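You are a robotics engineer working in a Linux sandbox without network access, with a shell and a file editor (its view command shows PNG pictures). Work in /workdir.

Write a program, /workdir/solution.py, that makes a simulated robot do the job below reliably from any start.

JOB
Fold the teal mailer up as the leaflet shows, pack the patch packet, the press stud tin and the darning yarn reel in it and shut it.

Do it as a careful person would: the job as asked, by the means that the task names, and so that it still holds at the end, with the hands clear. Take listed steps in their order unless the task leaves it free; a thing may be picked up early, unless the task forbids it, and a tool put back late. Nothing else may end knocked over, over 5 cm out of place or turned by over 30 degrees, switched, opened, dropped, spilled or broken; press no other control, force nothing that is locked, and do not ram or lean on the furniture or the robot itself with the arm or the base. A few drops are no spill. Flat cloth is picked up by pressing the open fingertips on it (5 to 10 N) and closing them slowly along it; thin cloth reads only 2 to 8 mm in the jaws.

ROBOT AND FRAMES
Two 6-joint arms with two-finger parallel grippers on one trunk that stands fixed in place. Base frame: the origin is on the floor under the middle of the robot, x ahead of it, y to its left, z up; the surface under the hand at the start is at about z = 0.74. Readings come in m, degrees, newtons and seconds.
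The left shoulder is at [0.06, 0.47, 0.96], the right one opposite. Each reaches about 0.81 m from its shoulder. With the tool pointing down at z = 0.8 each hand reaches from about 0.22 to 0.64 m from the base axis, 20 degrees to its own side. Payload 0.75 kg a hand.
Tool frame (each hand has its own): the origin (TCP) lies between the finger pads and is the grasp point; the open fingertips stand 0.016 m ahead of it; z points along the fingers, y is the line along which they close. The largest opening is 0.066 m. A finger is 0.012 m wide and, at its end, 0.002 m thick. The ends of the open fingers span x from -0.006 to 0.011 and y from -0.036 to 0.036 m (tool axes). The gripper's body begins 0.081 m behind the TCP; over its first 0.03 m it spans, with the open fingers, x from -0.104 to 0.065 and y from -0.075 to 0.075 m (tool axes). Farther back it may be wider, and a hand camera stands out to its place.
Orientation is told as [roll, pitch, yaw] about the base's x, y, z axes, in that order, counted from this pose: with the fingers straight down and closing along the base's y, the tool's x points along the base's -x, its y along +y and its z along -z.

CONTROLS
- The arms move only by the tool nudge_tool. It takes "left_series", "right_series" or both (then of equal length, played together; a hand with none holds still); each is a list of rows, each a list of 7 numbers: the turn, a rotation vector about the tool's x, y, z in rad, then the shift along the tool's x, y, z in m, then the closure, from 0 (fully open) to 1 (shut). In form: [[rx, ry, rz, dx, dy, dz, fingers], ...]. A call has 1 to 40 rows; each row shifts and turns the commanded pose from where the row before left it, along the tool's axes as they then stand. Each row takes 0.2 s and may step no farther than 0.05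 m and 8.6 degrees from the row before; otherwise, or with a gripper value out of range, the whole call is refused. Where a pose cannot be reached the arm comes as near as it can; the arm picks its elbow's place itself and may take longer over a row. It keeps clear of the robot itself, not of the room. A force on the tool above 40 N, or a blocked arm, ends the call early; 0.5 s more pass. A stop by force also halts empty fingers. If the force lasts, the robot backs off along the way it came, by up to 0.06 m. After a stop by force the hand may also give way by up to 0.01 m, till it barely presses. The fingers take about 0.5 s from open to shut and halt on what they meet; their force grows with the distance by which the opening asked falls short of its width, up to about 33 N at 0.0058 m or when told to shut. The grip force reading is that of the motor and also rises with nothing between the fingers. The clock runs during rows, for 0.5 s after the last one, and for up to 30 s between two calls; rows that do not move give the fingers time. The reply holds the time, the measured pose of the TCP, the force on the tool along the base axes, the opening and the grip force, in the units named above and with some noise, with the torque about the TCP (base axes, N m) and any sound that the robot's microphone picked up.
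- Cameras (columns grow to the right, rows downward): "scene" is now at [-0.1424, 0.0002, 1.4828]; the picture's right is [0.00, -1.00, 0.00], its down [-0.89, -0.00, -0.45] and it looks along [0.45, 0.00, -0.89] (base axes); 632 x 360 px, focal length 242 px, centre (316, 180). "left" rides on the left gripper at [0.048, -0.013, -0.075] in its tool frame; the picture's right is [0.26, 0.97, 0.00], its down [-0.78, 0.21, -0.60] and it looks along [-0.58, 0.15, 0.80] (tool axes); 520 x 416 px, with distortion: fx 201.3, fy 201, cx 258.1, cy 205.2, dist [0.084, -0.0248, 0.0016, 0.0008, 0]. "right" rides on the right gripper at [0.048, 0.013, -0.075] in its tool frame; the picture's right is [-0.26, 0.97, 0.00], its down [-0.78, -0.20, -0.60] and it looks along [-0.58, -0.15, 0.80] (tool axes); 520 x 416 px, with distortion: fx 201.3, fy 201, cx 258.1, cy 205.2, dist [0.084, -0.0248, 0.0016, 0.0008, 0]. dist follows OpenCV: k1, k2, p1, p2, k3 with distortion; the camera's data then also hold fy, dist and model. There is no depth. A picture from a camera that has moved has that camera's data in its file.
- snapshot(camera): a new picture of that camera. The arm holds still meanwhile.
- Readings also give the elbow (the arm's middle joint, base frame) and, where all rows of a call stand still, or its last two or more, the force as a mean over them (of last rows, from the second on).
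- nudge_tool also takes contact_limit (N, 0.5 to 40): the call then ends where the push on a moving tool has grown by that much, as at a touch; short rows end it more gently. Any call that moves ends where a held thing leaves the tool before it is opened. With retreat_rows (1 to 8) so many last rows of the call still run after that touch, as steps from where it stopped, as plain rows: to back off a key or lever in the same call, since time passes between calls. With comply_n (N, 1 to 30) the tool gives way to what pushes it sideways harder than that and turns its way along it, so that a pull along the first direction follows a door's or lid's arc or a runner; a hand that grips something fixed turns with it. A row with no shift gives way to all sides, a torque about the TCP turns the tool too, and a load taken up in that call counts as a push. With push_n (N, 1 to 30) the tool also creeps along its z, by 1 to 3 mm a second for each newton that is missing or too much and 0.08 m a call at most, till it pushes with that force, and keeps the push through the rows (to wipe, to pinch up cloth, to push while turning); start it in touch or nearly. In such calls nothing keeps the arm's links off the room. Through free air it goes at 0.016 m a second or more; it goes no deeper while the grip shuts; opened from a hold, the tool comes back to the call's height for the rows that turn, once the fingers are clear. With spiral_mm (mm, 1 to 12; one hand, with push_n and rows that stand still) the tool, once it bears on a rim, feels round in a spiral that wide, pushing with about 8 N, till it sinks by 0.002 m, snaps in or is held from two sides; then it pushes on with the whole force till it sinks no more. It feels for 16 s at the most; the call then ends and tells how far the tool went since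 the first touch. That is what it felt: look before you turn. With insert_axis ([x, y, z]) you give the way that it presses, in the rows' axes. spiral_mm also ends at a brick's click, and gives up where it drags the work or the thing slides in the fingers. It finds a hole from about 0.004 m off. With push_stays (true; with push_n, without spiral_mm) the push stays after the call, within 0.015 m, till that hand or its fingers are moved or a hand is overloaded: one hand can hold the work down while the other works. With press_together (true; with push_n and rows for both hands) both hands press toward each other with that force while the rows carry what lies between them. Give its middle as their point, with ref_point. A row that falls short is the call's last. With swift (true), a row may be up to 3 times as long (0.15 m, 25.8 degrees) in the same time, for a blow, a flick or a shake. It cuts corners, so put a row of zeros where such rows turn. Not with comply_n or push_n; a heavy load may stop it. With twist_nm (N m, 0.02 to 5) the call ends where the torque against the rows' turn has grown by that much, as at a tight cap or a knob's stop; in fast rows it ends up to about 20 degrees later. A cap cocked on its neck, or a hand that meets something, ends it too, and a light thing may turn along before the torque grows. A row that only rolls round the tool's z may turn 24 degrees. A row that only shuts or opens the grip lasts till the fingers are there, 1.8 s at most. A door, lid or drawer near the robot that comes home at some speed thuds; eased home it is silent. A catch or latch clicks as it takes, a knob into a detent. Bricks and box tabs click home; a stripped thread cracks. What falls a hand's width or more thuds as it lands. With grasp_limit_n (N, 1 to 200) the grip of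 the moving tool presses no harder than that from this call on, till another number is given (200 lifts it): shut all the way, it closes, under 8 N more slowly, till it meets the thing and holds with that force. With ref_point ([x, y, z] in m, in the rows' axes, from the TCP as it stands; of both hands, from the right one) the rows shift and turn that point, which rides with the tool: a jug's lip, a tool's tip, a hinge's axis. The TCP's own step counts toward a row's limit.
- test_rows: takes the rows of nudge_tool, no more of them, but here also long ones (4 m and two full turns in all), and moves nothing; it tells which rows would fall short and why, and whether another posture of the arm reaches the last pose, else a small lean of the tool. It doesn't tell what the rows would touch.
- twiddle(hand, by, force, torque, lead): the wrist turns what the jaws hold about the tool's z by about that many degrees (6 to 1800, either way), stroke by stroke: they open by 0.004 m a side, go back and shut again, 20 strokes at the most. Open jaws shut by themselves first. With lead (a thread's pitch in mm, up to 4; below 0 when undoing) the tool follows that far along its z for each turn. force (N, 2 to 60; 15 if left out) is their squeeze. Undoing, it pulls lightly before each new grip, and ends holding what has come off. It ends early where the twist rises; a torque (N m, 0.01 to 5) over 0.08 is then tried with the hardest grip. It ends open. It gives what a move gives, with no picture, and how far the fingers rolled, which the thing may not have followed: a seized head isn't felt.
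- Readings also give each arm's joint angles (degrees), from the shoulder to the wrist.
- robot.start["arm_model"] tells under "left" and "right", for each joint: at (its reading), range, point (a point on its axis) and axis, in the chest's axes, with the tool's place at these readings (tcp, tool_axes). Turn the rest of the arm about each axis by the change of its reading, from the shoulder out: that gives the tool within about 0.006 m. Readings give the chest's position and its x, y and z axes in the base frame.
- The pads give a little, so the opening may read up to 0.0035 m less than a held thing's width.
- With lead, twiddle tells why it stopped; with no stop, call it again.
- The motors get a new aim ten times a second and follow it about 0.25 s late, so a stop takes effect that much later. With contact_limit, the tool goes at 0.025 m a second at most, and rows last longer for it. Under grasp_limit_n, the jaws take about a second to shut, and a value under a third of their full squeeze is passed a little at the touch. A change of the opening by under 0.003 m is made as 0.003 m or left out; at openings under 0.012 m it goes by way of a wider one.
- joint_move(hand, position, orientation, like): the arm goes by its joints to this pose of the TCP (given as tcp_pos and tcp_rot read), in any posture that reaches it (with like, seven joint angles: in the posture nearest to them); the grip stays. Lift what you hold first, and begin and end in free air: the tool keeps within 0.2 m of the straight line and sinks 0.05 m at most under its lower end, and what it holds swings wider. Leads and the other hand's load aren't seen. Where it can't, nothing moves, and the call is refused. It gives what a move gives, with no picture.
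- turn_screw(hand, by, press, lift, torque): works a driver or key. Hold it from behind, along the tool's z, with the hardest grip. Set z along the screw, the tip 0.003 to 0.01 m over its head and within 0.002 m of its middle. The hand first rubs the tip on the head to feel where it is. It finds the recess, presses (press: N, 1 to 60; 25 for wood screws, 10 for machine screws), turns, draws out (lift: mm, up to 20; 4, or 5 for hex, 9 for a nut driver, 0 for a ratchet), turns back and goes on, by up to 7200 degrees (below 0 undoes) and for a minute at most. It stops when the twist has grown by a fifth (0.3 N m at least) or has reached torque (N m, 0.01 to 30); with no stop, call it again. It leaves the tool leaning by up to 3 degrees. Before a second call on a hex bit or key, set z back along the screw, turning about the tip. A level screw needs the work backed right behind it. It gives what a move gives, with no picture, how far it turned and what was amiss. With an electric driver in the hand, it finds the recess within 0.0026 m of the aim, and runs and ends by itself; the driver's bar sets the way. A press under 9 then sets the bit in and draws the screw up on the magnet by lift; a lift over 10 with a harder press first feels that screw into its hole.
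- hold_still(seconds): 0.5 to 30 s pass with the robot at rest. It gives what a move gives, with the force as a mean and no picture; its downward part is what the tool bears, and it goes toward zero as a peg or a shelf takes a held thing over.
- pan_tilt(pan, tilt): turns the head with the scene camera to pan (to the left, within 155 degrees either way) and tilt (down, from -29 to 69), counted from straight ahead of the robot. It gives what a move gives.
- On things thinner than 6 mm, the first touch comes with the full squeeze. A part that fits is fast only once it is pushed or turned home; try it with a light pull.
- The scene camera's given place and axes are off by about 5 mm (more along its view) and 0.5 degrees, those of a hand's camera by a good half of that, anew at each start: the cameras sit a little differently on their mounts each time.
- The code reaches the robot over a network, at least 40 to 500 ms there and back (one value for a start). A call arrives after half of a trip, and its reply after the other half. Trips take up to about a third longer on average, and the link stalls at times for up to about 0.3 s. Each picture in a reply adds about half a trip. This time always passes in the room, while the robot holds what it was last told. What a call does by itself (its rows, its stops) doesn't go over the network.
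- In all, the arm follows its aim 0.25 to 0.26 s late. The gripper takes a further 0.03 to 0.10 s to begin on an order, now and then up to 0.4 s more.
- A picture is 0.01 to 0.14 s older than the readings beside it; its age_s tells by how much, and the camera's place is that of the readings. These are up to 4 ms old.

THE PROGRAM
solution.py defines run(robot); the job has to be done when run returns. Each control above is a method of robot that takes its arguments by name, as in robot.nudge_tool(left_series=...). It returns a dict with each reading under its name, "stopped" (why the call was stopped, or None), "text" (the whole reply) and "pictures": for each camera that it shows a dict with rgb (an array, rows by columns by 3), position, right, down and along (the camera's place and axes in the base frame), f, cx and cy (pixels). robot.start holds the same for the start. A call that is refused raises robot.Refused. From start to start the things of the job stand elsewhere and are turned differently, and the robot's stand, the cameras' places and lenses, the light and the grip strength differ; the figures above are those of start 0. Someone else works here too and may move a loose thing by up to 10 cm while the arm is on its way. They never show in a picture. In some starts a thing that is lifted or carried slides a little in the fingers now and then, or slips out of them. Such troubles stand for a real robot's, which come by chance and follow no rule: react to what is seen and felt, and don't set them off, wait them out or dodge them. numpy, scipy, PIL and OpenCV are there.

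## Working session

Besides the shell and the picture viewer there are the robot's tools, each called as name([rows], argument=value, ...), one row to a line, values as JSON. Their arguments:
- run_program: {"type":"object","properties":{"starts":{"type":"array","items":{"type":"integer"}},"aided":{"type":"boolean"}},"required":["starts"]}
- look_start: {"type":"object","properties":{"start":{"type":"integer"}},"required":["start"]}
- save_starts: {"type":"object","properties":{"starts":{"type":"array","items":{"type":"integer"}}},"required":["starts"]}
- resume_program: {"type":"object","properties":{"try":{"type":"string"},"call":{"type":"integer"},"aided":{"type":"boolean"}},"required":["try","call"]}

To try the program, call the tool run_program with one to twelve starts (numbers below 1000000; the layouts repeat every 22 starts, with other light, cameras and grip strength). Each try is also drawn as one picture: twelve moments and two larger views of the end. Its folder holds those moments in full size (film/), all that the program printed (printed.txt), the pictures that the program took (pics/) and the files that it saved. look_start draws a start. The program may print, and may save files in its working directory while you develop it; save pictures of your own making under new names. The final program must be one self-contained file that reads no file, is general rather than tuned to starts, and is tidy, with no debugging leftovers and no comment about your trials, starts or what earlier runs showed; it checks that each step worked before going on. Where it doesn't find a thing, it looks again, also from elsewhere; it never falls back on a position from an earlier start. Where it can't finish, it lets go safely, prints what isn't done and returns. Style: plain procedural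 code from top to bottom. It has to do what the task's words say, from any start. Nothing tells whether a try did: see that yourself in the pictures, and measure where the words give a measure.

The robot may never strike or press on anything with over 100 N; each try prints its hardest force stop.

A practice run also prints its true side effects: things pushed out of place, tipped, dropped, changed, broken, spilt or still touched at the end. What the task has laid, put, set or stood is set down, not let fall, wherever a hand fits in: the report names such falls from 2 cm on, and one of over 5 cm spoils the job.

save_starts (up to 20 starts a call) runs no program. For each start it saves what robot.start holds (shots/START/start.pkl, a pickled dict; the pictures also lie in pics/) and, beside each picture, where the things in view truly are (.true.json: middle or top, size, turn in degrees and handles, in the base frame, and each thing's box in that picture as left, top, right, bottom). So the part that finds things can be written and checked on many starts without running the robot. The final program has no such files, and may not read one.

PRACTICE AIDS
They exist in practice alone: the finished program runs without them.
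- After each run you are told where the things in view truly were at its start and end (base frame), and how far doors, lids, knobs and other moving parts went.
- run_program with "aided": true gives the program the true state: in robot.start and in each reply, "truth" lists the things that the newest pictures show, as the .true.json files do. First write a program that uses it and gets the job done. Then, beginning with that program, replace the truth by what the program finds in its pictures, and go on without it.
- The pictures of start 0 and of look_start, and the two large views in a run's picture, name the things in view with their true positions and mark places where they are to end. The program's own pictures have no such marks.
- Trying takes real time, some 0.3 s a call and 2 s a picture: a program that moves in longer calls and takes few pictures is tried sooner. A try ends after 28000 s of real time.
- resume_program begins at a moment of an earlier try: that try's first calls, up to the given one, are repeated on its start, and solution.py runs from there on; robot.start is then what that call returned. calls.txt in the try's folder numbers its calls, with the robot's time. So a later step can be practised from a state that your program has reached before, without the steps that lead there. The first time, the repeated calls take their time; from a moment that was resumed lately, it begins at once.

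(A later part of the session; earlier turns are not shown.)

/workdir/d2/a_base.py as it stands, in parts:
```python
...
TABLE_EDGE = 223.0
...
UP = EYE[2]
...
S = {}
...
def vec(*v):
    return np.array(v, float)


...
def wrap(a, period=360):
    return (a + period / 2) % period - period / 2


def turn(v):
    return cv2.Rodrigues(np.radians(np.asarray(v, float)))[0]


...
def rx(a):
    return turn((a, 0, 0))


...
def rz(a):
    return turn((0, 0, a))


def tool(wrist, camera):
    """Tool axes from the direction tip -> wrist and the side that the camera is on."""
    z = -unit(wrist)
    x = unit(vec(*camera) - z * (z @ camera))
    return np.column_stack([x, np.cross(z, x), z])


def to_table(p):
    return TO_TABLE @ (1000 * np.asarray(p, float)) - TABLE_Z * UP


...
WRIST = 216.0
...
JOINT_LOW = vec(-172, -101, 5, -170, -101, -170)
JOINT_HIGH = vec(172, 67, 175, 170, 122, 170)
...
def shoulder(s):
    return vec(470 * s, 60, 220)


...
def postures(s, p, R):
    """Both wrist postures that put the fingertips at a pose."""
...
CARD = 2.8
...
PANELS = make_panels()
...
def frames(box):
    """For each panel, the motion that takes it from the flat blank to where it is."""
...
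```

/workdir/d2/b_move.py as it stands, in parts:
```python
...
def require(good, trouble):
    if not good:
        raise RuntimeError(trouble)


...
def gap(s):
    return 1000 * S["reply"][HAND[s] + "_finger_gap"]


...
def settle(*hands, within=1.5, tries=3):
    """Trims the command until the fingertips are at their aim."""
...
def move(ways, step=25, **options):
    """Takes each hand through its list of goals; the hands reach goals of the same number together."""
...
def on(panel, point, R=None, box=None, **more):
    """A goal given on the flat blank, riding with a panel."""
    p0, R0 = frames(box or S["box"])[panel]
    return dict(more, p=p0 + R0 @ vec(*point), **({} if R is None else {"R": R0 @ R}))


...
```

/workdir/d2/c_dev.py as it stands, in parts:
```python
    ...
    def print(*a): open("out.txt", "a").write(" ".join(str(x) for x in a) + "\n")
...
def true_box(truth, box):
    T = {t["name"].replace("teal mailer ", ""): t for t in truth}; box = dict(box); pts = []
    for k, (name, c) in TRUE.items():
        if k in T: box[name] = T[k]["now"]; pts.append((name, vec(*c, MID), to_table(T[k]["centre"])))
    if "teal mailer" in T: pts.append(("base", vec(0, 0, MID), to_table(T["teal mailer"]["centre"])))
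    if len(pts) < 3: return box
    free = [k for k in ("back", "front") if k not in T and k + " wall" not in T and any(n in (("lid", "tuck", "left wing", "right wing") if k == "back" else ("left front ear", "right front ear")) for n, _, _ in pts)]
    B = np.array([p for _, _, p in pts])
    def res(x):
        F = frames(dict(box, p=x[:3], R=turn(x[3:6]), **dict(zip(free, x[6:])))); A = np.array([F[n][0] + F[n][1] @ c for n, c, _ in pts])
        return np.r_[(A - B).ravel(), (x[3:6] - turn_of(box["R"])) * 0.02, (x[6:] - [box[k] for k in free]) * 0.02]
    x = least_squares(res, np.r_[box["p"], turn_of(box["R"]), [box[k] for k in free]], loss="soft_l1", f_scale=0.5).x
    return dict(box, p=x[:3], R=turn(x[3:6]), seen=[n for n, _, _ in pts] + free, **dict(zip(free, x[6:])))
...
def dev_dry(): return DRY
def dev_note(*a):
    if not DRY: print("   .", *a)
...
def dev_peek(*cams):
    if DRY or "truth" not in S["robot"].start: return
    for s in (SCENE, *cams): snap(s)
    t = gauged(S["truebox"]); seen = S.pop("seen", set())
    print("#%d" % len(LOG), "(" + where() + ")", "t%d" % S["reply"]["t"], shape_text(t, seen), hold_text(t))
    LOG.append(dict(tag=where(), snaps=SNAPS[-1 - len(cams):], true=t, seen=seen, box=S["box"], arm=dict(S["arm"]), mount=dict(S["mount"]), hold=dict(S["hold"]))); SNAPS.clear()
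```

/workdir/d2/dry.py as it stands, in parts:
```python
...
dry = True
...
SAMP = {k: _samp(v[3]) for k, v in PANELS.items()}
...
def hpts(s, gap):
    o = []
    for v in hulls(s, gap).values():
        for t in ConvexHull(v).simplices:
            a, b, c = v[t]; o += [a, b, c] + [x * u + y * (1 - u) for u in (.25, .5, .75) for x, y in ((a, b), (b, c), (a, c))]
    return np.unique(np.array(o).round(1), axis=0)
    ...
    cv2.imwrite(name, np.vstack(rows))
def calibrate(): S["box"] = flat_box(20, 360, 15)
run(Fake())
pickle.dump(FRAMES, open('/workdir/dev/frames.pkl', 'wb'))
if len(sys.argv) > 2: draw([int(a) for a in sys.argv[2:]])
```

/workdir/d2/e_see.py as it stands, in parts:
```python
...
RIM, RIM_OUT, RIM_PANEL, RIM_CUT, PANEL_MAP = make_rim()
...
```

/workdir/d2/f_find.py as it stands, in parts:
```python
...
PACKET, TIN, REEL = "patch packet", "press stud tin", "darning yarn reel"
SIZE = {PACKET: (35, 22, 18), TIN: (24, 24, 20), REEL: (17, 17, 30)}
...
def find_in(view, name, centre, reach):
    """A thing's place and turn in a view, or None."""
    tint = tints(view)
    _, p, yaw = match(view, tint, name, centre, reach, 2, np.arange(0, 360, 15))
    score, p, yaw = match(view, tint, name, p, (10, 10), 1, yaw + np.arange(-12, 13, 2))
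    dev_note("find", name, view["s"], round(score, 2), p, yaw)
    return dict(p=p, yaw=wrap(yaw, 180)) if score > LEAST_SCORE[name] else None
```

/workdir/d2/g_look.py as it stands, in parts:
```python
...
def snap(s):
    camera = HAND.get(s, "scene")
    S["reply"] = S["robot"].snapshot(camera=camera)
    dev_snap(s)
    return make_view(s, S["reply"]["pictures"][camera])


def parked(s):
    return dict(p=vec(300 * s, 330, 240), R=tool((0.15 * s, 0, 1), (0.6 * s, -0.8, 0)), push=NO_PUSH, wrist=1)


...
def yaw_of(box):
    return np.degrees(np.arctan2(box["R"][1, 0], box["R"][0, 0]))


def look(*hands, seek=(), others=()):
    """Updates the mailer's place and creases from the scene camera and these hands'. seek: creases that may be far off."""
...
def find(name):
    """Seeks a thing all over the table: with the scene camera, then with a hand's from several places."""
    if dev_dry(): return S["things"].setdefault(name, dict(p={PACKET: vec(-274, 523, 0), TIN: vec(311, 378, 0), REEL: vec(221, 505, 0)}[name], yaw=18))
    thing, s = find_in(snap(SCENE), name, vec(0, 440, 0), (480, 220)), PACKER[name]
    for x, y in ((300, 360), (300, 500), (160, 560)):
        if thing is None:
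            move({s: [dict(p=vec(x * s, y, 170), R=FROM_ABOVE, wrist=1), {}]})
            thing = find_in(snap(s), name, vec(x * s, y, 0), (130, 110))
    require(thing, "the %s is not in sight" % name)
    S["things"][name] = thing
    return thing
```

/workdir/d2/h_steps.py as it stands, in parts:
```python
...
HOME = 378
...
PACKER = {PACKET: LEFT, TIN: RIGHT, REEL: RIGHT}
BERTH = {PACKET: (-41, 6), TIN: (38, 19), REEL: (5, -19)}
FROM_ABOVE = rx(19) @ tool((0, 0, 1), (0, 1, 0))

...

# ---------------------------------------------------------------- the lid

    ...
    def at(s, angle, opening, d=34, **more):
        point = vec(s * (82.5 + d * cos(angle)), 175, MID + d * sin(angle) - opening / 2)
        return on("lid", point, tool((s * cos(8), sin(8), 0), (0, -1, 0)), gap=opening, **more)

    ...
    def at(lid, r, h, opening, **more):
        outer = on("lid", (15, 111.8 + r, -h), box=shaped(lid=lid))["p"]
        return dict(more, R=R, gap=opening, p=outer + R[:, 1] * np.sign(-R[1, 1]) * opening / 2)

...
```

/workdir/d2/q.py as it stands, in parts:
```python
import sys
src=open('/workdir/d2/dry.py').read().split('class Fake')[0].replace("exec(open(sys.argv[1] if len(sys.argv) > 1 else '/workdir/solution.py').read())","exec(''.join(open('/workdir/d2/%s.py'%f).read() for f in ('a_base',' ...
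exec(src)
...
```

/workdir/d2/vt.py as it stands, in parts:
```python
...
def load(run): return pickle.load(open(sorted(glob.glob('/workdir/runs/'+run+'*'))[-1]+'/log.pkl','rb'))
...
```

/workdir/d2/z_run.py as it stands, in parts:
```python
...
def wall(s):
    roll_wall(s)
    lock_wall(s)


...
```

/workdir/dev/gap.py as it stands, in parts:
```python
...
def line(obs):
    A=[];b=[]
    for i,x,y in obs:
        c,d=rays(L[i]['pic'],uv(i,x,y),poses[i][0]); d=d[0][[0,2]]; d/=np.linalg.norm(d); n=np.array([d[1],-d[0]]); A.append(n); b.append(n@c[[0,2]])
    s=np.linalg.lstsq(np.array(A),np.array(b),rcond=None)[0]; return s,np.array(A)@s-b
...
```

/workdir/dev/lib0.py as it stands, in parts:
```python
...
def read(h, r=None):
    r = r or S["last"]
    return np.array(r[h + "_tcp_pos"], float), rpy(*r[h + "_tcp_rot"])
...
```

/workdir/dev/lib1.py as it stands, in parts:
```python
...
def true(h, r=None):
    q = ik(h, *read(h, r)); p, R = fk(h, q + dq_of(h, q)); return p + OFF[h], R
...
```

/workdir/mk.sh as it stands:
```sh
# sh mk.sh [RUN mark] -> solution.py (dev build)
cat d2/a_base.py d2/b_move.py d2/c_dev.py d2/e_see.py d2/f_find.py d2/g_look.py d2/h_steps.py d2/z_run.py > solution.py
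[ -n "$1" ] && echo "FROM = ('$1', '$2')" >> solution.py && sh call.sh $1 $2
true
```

```bash
cd /workdir && cat > /tmp/keep.py <<'E'
import sys; sys.argv=['x']
src=open('/workdir/d2/dry.py').read()
exec(src[:src.index('def calibrate()')])
FR=pickle.load(open('/workdir/dev/frames.pkl','rb'))
Z=np.full((45,80),99.)
for box,aims in FR[42:600]:
    F=frames(box); P=[SAMP[k]@F[k][1].T+F[k][0] for k in PANELS]+[hpts(s,max(3,round(a["gap"])))@a["R"].T+a["p"] for s,a in aims.items()]
    P=np.vstack(P); i=((P[:,1]-200)//10).astype(int); j=((P[:,0]+400)//10).astype(int); m=(i>=0)&(i<45)&(j>=0)&(j<80)
    np.minimum.at(Z,(i[m],j[m]),P[m,2])
print('    '+''.join('%3d'%((j*10-400)//10) for j in range(8,72,1) if abs(j*10-400)>=110))
for i in range(44,3,-1): print('%3d '%(200+10*i)+''.join(('%3d'%Z[i,j] if Z[i,j]<50 else '  .') for j in range(8,72) if abs(j*10-400)>=110))
import json,glob
for n in range(20):
    T=json.load(open(glob.glob('/workdir/shots/%d/pics/*scene.true.json'%n)[0])); T=T if isinstance(T,list) else T['things']
    d={t['name']:t for t in T}
    print(n,[ (to_table(d[k]['centre'])[:2].round().astype(int).tolist()) if k in d else None for k in ('teal mailer',PACKET,TIN,REEL)], round(d['teal mailer']['yaw']+90))
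E
OMP_NUM_THREADS=1 python3 /tmp/keep.py
```

```text
    -32-31-30-29-28-27-26-25-24-23-22-21-20-19-18-17-16-15-14-13-12-11 11 12 13 14 15 16 17 18 19 20 21 22 23 24 25 26 27 28 29 30 31
640   .  .  .  .  .  .  .  .  .  .  .  .  .  .  .  .  .  .  .  .  .  .  .  .  .  .  .  .  .  .  .  .  .  .  .  .  .  .  .  .  .  .  .
630   .  .  .  .  .  .  .  .  .  .  .  .  .  .  .  .  .  .  .  .  .  .  .  .  .  .  .  .  .  .  .  .  .  .  .  .  .  .  .  .  .  .  .
620   .  .  .  .  .  .  .  .  .  .  .  .  .  .  .  .  .  .  .  .  .  .  .  .  .  .  .  .  .  .  .  .  .  .  .  .  .  .  .  .  .  .  .
610   .  .  .  .  .  .  .  .  .  .  .  .  .  .  .  .  .  .  .  .  .  .  .  .  .  .  .  .  .  .  .  .  .  .  .  .  .  .  .  .  .  .  .
600   .  .  .  .  .  .  .  .  .  .  .  .  .  .  .  .  .  .  .  .  .  .  .  .  .  .  .  .  .  .  .  .  .  .  .  .  .  .  .  .  .  .  .
590   .  .  .  .  .  .  .  .  .  .  .  .  .  .  .  .  .  .  .  .  .  .  .  .  .  .  .  .  .  .  .  .  .  .  .  .  .  .  .  .  .  .  .
580   .  .  .  .  .  .  .  .  .  .  .  .  .  .  .  .  .  .  .  .  .  .  .  .  .  .  .  .  .  .  .  .  .  .  .  .  .  .  .  .  .  .  .
570   .  .  .  .  .  .  .  .  .  .  .  .  .  .  .  .  .  .  .  .  .  .  .  .  .  .  .  .  .  .  .  .  .  .  .  .  .  .  .  .  .  .  .
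560   .  .  .  .  .  .  .  .  .  .  .  .  .  .  .  .  .  .  .  .  .  .  .  .  .  .  .  .  .  .  .  .  .  .  .  .  .  .  .  .  .  .  .
550   .  .  .  .  .  .  .  .  .  .  .  .  .  .  .  .  .  .  .  .  .  .  .  .  .  .  .  .  .  .  .  .  .  .  .  .  .  .  .  .  .  .  .
540   .  .  .  .  .  .  .  .  .  .  .  .  .  .  .  .  .  .  .  .  .  .  .  .  .  .  .  .  .  .  .  .  .  .  .  .  .  .  .  .  .  .  .
530   .  .  .  .  .  .  .  .  .  .  . 49  .  .  .  .  .  .  .  .  .  .  .  .  .  .  .  .  .  .  .  .  .  .  .  .  .  .  .  .  .  .  .
520   .  .  .  .  .  .  .  .  .  .  . 44 45 48  .  .  .  .  .  .  .  .  .  .  .  .  .  .  .  .  .  .  .  .  .  .  .  .  .  .  .  .  .
510   .  .  .  .  .  .  .  .  .  .  . 40 41 47 48  .  .  .  .  .  .  .  .  .  .  .  .  .  .  .  .  .  .  .  .  .  .  .  .  .  .  .  .
500   .  .  .  .  .  .  .  .  .  .  . 44 42 43 44  .  .  .  .  .  .  .  .  .  .  .  .  .  .  .  .  .  .  .  .  .  .  .  .  .  .  .  .
490   .  .  .  .  .  .  .  .  .  . 49  .  . 49  .  .  .  .  .  .  1  1  1  .  .  .  .  .  .  .  .  .  .  .  .  .  .  .  .  .  .  .  .
480   .  .  .  .  .  .  .  .  .  .  .  .  .  .  .  .  .  .  1  1  1  1  1  1  1  .  .  .  .  .  .  .  .  .  .  .  .  .  .  .  .  .  .
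470   .  .  .  .  .  .  .  .  .  .  . 44  . 40 48 36  .  .  1  1  1  1  1  1  1  .  . 36  . 40  . 44  .  .  .  .  .  .  .  .  .  .  .
460   .  .  .  .  .  .  .  .  .  .  . 44  . 40  . 36  . 32  1  1  1  1  1  1  1 32  . 36  . 40  . 44  .  .  .  .  .  .  .  .  .  .  .
450   .  .  .  .  .  .  .  .  . 43 40 44 45 41 46 36 42 32  1  1  1  1  1  1  1 32 42 36 46 41 45 44 40 43  .  .  .  .  .  .  .  .  .
440   .  .  .  . 45 40 31 26 20 25 40 44 45 40 43 36 39 32 42  1  1  1  1  1 42 32 39 36 43 40 45 44 40 25 20 26 31 40 45  .  .  .  .
430   .  .  .  . 49 43 31 26 20 20 40 44 46 40 41 36  2  2  2  1  1  1  1  1  2  2  2 36 41 40 46 44 40 20 20 26 31 43 49  .  .  .  .
420   .  .  .  . 49 41 32 26 20 21  2  2  2  2  2  2  2  2  2  2  1  1  1  2  2  2  2  2  2  2  2  2  2 21 20 26 32 41 49  .  .  .  .
410   .  .  .  .  .  . 31 26 20 21  2  2  2  2  2  2  2  2  2  2  2  1  2  2  2  2  2  2  2  2  2  2  2 21 20 26 31  .  .  .  .  .  .
400  37 33  .  .  .  . 32 26 20 20  2  2  2  2  2  2  2  2  2  2  2  2  2  2  2  2  2  2  2  2  2  2  2 20 20 26 32  .  .  .  . 33 37
390   . 33  .  .  .  . 32 27 21 20  2  2  2  2  2  2  2  2  2  1  1  1  1  1  2  2  2  2  2  2  2  2  2 20 21 27 32  .  .  .  . 33 37
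380   . 46  .  .  .  . 48 29 26 21  2  2  2  2  2  2  2  2  1  1  1  1  1  1  1  2  2  2  2  2  2  2  2 21 23 32 48  .  .  .  . 46  .
370  41 33  .  .  .  . 48 30 24 21  2  2  2  2  2  2  2  2  1  1  1  1  1  1  1  2  2  2  2  2  2  2  2 21 24 30 48  .  .  .  . 33 41
360  37 33  .  .  .  . 48  . 44 44  2  2  2  2  2  2  2  2  1  1  1  1  1  1  1  2  2  2  2  2  2  2  2 44 44  . 48  .  .  .  . 33  .
350  37 33  .  .  .  .  .  . 37  .  2  2  2  2  2  2  2  2  1  1  1  1  1  1  1  2  2  2  2  2  2  2  2  . 37  .  .  .  .  .  . 33 37
340   .  .  .  .  .  . 31 29 23 20  2  2  1  1  1  1  1  1  1  1  1  1  1  1  1  1  1  1  1  1  1  2  2 20 23 29 31  .  .  .  .  .  .
330   .  .  .  .  .  . 32 26 23 20  1  1  1  1  1  1  1  1  1  1  1  1  1  1  1  1  1  1  1  1  1  1  1 20 32 26 32  .  .  .  .  .  .
320   .  .  .  .  .  . 31 26 20 20  1  1  1  1  1  1  1  1  1  1  1  1  1  1  1  1  1  1  1  1  1  1  1 20 20 26 31  .  .  .  .  .  .
310   .  .  .  .  .  . 31 26 20 26  1  1  1  1  1  1  1  1  1  1  1  1  1  1  1  1  1  1  1  1  1  1  1 26 20 26 31  .  .  .  .  .  .
300   .  .  .  .  .  . 30 27 20 25  1  1  1  1  1  1  1  1  1  1  1  1  1  1  1  1  1  1  1  1  1  1  1 25 20 27 30  .  .  .  .  .  .
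290   .  .  .  . 43 40 31 26 20 25  1  1  1  1  1  1  1  1  1  1  1  1  1  1  1  1  1  1  1  1  1  1  1 25 20 26 31 40 43  .  .  .  .
280   .  .  .  . 43 43 32 26 20 25  1  1  1  1  1  1  1  1  1  1  1  1  1  1  1  1  1  1  1  1  1  1  1 30 20 26 32 43 43  .  .  .  .
270   .  .  .  . 43 38 32 27 21 26  1  1  1  1  1  1  1  1  1  1  1  1  1  1  1  1  1  1  1  1  1  1  1 26 21 27 32 38 43  .  .  .  .
260   .  .  .  .  .  .  .  .  . 47  1  1  1  1  1  1  1  1  1  1  1  1  1  1  1  1  1  1  1  1  1  1  1  .  .  .  .  .  .  .  .  .  .
250   .  .  .  .  .  .  .  .  . 42  1  1  1  1  1  1  1  1  1  1  1  1  1  1  1  1  1  1  1  1  1  1  1  .  .  .  .  .  .  .  .  .  .
240   .  .  .  .  .  .  .  .  .  .  1  1  1  1  1  1  1  1  1  1  1  1  1  1  1  1  1  1  1  1  1  1  1  .  .  .  .  .  .  .  .  .  .
0 [[61, 367], [-206, 491], [326, 392], [290, 536]] -19
1 [[-39, 376], [-331, 345], [319, 364], [291, 538]] -10
2 [[29, 352], [-240, 298], [279, 314], [293, 455]] -26
3 [[14, 329], [-223, 472], [222, 417], [176, 590]] -6
4 [[39, 355], [-232, 396], [260, 302], [346, 446]] 33
5 [[-29, 362], [-318, 477], [216, 335], [253, 495]] -32
6 [[22, 371], [-274, 523], [311, 378], [221, 505]] -2
7 [[-22, 335], [-277, 462], [267, 370], [222, 539]] -19
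8 [[11, 389], [-347, 399], [320, 290], [245, 448]] 38
9 [[13, 392], [-255, 471], [229, 294], [241, 562]] 2
10 [[17, 366], [-297, 496], [352, 380], [235, 514]] -4
11 [[44, 352], [-344, 424], [337, 365], [323, 434]] 9
12 [[-33, 357], [-314, 408], [224, 411], [321, 496]] -29
13 [[88, 388], [-172, 320], [326, 386], [327, 466]] -26
14 [[2, 319], [-281, 366], [347, 385], [263, 540]] -13
15 [[63, 372], [-271, 482], [325, 355], [267, 515]] 15
16 [[-20, 339], [-327, 384], [279, 373], [272, 561]] -18
17 [[42, 370], [-172, 534], [327, 391], [311, 517]] 10
18 [[61, 342], [-261, 413], [313, 337], [328, 446]] 26
19 [[-15, 324], [-330, 342], [206, 439], [198, 512]] -10
```

```bash
cd /workdir && cat > /tmp/reach.py <<'E'
exec(open('/workdir/d2/a_base.py').read())
np.set_printoptions(precision=0,suppress=True,linewidth=200)
FA=rx(19)@tool((0,0,1),(0,1,0))
def marg(s,p,R):
    q=postures(s,p,R)[0]; m=np.minimum(JOINT_HIGH-q,q-JOINT_LOW); reach=605-np.linalg.norm(p-WRIST*R[:,2]-shoulder(s))
    return min(m.min(),q[4]-12,reach/3), q
for lean,name in ((2.5,'packet'),):
  for yaw in (-120,-90,-60,-30,0,30,60,90,120):
    print('yaw',yaw)
    for y in (640,560,480,400,320,250):
        print('  ',y,[int(min(marg(-1,vec(-x,y,z),rz(yaw)@rx(lean)@FA)[0] for z in (7,117))) for x in (80,170,260,350,450)], marg(-1,vec(-260,y,7),rz(yaw)@rx(lean)@FA)[1])
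for lean in (8,-8):
    print('right',lean)
    for y in (690,640,560,480,400,320,250):
        print('  ',y,[int(min(marg(1,vec(x,y,z),rx(lean)@FA)[0] for z in (7,117))) for x in (80,170,260,350,450)])
E
python3 /tmp/reach.py
```

```text
yaw -120
   640 [-33, -21, -12, -12, -12] [13. 80. 11. 21. 95. 74.]
   560 [-12, 1, 9, 13, 13] [15. 57. 57. 22. 73. 67.]
   480 [8, 18, 23, 26, 26] [17. 43. 86. 25. 58. 62.]
   400 [21, 28, 33, 36, 36] [ 20.  33. 107.  29.  47.  59.]
   320 [29, 26, 25, 27, 31] [ 25.  25. 125.  36.  38.  55.]
   250 [22, 19, 18, 20, 24] [ 32.  19. 138.  46.  30.  50.]
yaw -90
   640 [-20, -12, -2, 3, 2] [13. 69. 33. 22. 74. 97.]
   560 [0, 12, 17, 20, 20] [15. 49. 74. 26. 54. 90.]
   480 [16, 24, 29, 31, 31] [17. 37. 98. 31. 42. 84.]
   400 [23, 20, 20, 23, 28] [ 21.  28. 117.  39.  33.  78.]
   320 [14, 11, 12, 15, 22] [ 27.  21. 134.  53.  24.  68.]
   250 [7, 4, 6, 10, 16] [ 35.  16. 146.  73.  18.  54.]
yaw -60
   640 [-12, 0, 9, 13, 13] [ 15.  58.  57.  19.  52. 125.]
   560 [8, 18, 23, 26, 26] [ 17.  43.  86.  24.  37. 119.]
   480 [15, 15, 14, 16, 21] [ 20.  33. 107.  32.  26. 113.]
   400 [7, 6, 5, 8, 15] [ 25.  25. 125.  45.  17. 104.]
   320 [-3, -2, -1, 3, 10] [ 33.  18. 140.  75.  10.  79.]
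   250 [-2, -9, -3, 3, 9] [ 43.  14. 151. 132.   8.  32.]
yaw -30
   640 [-12, -6, 3, 15, 18] [ 18.  53.  65.   7.  40. 164.]
   560 [0, -8, 1, 12, 15] [ 22.  41.  91.   7.  27. 166.]
   480 [9, 0, -3, 2, 6] [ 26.  31. 111.   5.  16. 171.]
   400 [14, 3, -6, -6, 0] [  32.   24.  127.   -6.    7. -172.]
   320 [10, 0, -7, -5, 1] [ 42.  18. 141. -89.   4. -80.]
   250 [11, 1, -2, -4, 6] [  55.   14.  151. -116.   10.  -41.]
yaw 0
   640 [-12, 2, 12, 6, -7] [  23.   54.   64.  -12.   43. -150.]
   560 [5, 17, 18, 11, -6] [  27.   42.   89.  -19.   31. -139.]
   480 [17, 20, 11, 3, -4] [  32.   33.  108.  -29.   23. -123.]
   400 [25, 16, 6, -1, -10] [  39.   25.  124.  -45.   19. -100.]
   320 [26, 15, 6, 0, -2] [ 49.  20. 137. -61.  19. -73.]
   250 [26, 16, 8, 4, 1] [ 62.  16. 145. -67.  21. -54.]
yaw 30
   640 [-23, -12, 6, 14, 18] [  26.   60.   51.  -21.   58. -114.]
   560 [-12, 11, 21, 24, 17] [  30.   46.   80.  -26.   46. -103.]
   480 [10, 22, 26, 17, 9] [ 35.  36. 100. -32.  39. -90.]
   400 [19, 30, 22, 13, 4] [ 43.  29. 116. -38.  34. -76.]
   320 [25, 30, 20, 11, 3] [ 53.  23. 129. -42.  33. -60.]
   250 [28, 30, 20, 12, 6] [ 64.  20. 137. -43.  33. -48.]
yaw 60
   640 [-36, -18, -12, 5, 11] [ 27.  80.  11. -21.  88. -92.]
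   560 [-17, 0, 13, 21, 25] [ 31.  53.  66. -24.  64. -78.]
   480 [-2, 15, 25, 31, 24] [ 36.  42.  89. -27.  55. -67.]
   400 [11, 24, 33, 27, 18] [ 43.  34. 106. -28.  49. -57.]
   320 [19, 30, 33, 23, 14] [ 52.  27. 119. -29.  45. -46.]
   250 [23, 34, 31, 21, 12] [ 62.  23. 128. -27.  43. -36.]
yaw 90
   640 [-49, -31, -16, -12, 0] [ 26.  80.  11. -19.  98. -65.]
   560 [-29, -12, 4, 13, 19] [ 30.  63.  46. -19.  83. -56.]
   480 [-12, 7, 19, 26, 30] [ 35.  48.  77. -19.  69. -47.]
   400 [3, 19, 28, 35, 31] [ 40.  38.  96. -19.  61. -38.]
   320 [14, 26, 35, 33, 25] [ 48.  31. 111. -17.  55. -30.]
   250 [19, 31, 39, 29, 20] [ 57.  26. 122. -15.  51. -22.]
yaw 120
   640 [-57, -40, -27, -16, -12] [ 24.  80.  11. -13. 106. -38.]
   560 [-36, -18, -12, 6, 12] [ 27.  80.  11. -12. 107. -34.]
   480 [-17, 0, 14, 21, 25] [ 31.  53.  66. -10.  80. -25.]
   400 [-2, 15, 25, 31, 35] [ 36.  42.  89.  -9.  69. -19.]
   320 [11, 24, 33, 39, 33] [ 43.  34. 106.  -7.  61. -13.]
   250 [18, 30, 38, 34, 26] [ 51.  28. 118.  -4.  55.  -6.]
right 8
   690 [-20, -13, 5, 6, -7]
   640 [-13, 6, 15, 9, -6]
   560 [8, 19, 12, 4, -5]
   480 [18, 16, 7, -1, -10]
   400 [25, 15, 6, 0, -2]
   320 [26, 16, 9, 6, 0]
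   250 [27, 19, 12, 12, 0]
right -8
   690 [-36, -21, -11, -4, -8]
   640 [-23, -11, 5, 3, -7]
   560 [-5, 13, 16, 6, -7]
   480 [14, 24, 22, 10, -6]
   400 [23, 24, 15, 9, -5]
   320 [30, 19, 10, 2, -3]
   250 [27, 17, 7, -1, -10]
```

```bash
cd /workdir && python3 - <<'E'
p='/workdir/d2/h_steps.py'; s=open(p).read()
old=s[s.index('FROM_ABOVE = '):s.index('# ---------------------------------------------------------------- the lid')]
new='''HAND_SHAPE = np.array([(0, y, z) for y, z in ((36, 0), (-36, 0), (42, -25), (-42, -25), (70, -110), (-70, -110), (0, -200))]
                      + [(-100, 0, -120), (-50, 0, -120), (55, 0, -100)], float)


def grip_of(name):
    """The tool's axes and the fingertips' height for a thing in the tray; the hand leans away from the nearer wall."""
    return rx(19 + 0.42 * BERTH[name][1]) @ tool((0, 0, 1), (0, 1, 0)), SIZE[name][2] / 2 - 2


def radius_of(name):
    return np.hypot(*SIZE[name][:2]) if name == PACKET else SIZE[name][0]


def obstacles_for(name):
    """Points on the mailer's raised parts and on the other things."""
    points = [p0 + RIM[RIM_PANEL == k] @ R0.T for k, (p0, R0) in enumerate(frames(S["box"]).values())]
    for other, thing in S["things"].items():
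        if other != name:
            points.append([thing["p"] + rz(a) @ vec(radius_of(other), 0, SIZE[other][2]) for a in range(0, 360, 30)])
    points = np.vstack(points)
    return points[points[:, 2] > 10]


def ease(s, p, R, obstacles):
    """How far a pose is from the arm's limits and from obstacles."""
    q = postures(s, p, R)[0]
    reach = 605 - np.linalg.norm(p - WRIST * R[:, 2] - shoulder(s))
    room = np.linalg.norm((p + HAND_SHAPE @ R.T)[:, None] - obstacles, axis=2).min(initial=100)
    return min(*(JOINT_HIGH - q), *(q - JOINT_LOW), q[4] - 12, reach / 3, room / 2 - 4)


def pick_up(name):
    s, width = PACKER[name], 2 * SIZE[name][1]
    R, z = grip_of(name)
    over = lambda thing, yaw, up, **more: dict(more, p=thing["p"] + (z + up) * UP, R=rz(yaw) @ R)
    for _ in range(5):
        thing, obstacles = find(name), obstacles_for(name)
        yaws = thing["yaw"] + vec(-90, 90) if name == PACKET else np.arange(-165, 181, 15)
        yaw = max(yaws, key=lambda a: min(20, *(ease(s, **over(thing, a, up), obstacles=obstacles) for up in (0, 100))) - abs(a) / 100)
        move({s: [dict(p=vec(300 * s, thing["p"][1], 160), R=rz(yaw) @ R, gap=66, wrist=1), over(thing, yaw, 100), over(thing, yaw, 40), {}]})
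        near = thing if dev_dry() else find_in(snap(s), name, thing["p"], (30, 30))
        if near:
            yaw += wrap(near["yaw"] - thing["yaw"], 180) * (name == PACKET)
            move({s: [over(near, yaw, 30), over(near, yaw, 0, rows=3)]})
            settle(s, within=2, tries=1)
            move({s: [dict(gap=0, rows=5), dict(rows=2)]}, grasp_limit_n=10)
            dev_note(name, "gap", round(gap(s), 1), "yaw", yaw)
            dev_peek()
            if dev_dry() or abs(gap(s) + 1.3 - width) < 4:
                S["widths"][s] = width
                return
        move({s: [dict(gap=66, rows=3), *outward(s, 100), parked(s)]}, grasp_limit_n=200)
    require(False, "the %s could not be picked up" % name)


def outward(s, lift):
    """Goals that lift a hand and take it to its side, where it is free to turn."""
    x, y, z = S["aim"][s]["p"]
    return [dict(p=vec(x, y, z + lift)), dict(p=vec(s * max(s * x, 300), y, z + lift))]


def set_down(s, way_in, way_out):
    move({s: [*way_in[:-1], dict(way_in[-1], rows=4), dict(rows=2)]})
    dev_peek()
    move({s: [dict(gap=S["widths"].pop(s) + 6, rows=4), *way_out]}, grasp_limit_n=200)


def in_the_way(p, radius):
    """Whether a thing there would be met by the blank on its way to the table's edge, or by the later work."""
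    if abs(p[0]) < (265 if p[1] < HOME + 90 + radius else 150) + radius:
        return True
    for u in np.linspace(0, 1, 6):
        rim = RIM @ rz(u * yaw_of(S["box"])).T + u * S["box"]["p"] + (1 - u) * vec(0, TABLE_EDGE + 68, 0)
        if np.linalg.norm((rim - p)[:, :2], axis=1).min() < radius + 10:
            return True
    return False


def set_aside(name):
    """Takes a thing, just clear of the table, to the nearest free spot that it can get to in a straight line."""
    s = PACKER[name]
    pick_up(name)
    here, R = S["aim"][s]["p"], S["aim"][s]["R"]
    obstacles = obstacles_for(name)
    spots = sorted((vec(x * s, y, here[2]) for x in range(200, 420, 10) for y in range(280, 600, 10)), key=lambda p: np.linalg.norm(p - here))
    merit = lambda p: min(ease(s, here + u * (p - here), R, obstacles) + 8 * (1 - u) for u in (0.25, 0.5, 0.75, 1))
    apart = lambda p: np.linalg.norm((obstacles - p)[:, :2], axis=1).min(initial=100) > radius_of(name) + 25
    free = [p for p in spots if apart(p) and not in_the_way(p, radius_of(name) + 10)]
    spot = max(free[:60], key=lambda p: min(merit(p), 10) - np.linalg.norm(p - here) / 20)
    set_down(s, [dict(p=here + 10 * UP), dict(p=spot + 10 * UP), dict(p=spot)], [dict(p=spot + 70 * UP), parked(s)])
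    S["things"][name]["p"] = spot * (1, 1, 0)


def make_room():
    for name in PACKER:
        find(name)
    for name in PACKER:
        if in_the_way(S["things"][name]["p"], radius_of(name)):
            set_aside(name)


def pack(name):
    s, (x, y) = PACKER[name], BERTH[name]
    R, z = grip_of(name)
    pick_up(name)
    put = lambda up, dy=0: on("base", (x, y + dy, CARD + z + up), R)
    move({s: [*outward(s, 55), on("base", (290 * s, 0, z + 55), R, wrist=1), on("base", (190 * s, -20, z + 75), R)]})
    look(s)
    set_down(s, [on("base", (170 * s, -20, z + 85), R), put(80, -20), put(25, -3), put(0)], [put(30, -3), put(85, -20), on("base", (240 * s, -20, 130))])
    del S["things"][name]
    look(s)


'''
s=s.replace(old,new); open(p,'w').write(s)
p='/workdir/d2/g_look.py'; s=open(p).read()
s=s.replace('''    for x, y in ((300, 360), (300, 500), (160, 560)):
        if thing is None:
            move({s: [dict(p=vec(x * s, y, 170), R=FROM_ABOVE, wrist=1), {}]})
            thing = find_in(snap(s), name, vec(x * s, y, 0), (130, 110))''','''    for x, y in ((340, 300), (340, 440), (260, 500)):
        if thing is None:
            move({s: [dict(parked(s), p=vec(x * s, y, 170)), {}]})
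            thing = find_in(snap(s), name, vec((x - 40) * s, y + 50, 0), (150, 130))''')
open(p,'w').write(s)
E
sh mk.sh; OMP_NUM_THREADS=1 python3 d2/dry.py | sed -n '1,6p;/== tray/,/== reel/p'
```

```text
== cal 2
== room 2
  f21-26 drag:978 Lfing=-2(base@3) Rfing=-2(base@3)
  f27-36 drag:980 Lfing=-2(Louter@6) Rfing=-2(base@0)
  f37-39 drag:983 Lfing=-1(base@0) Rfing=-1(base@0)
  f42-72 take_by_lid:1004 Rplat=3
== tray 169
  f683-698 set_down:1191 Lbody=16(cam/lid@13)
  f699-716 set_down:1193 Lbody=16(cam/lid@0) Lfing=-0(Ltop@3)
== packet 199
  f766-781 set_down:1191 Rbody=15(cam/lid@13)
  f782-799 set_down:1193 Rbody=15(cam/lid@0) Rfing=-0(Rinner@3)
== tin 221
== reel 242
```

```bash
cd /workdir && sed -i 's/on("base", (240 \* s, -20, 130))\])/on("base", (290 * s, -20, 140))])/' d2/h_steps.py && sh mk.sh
```

```text
(no output)
```

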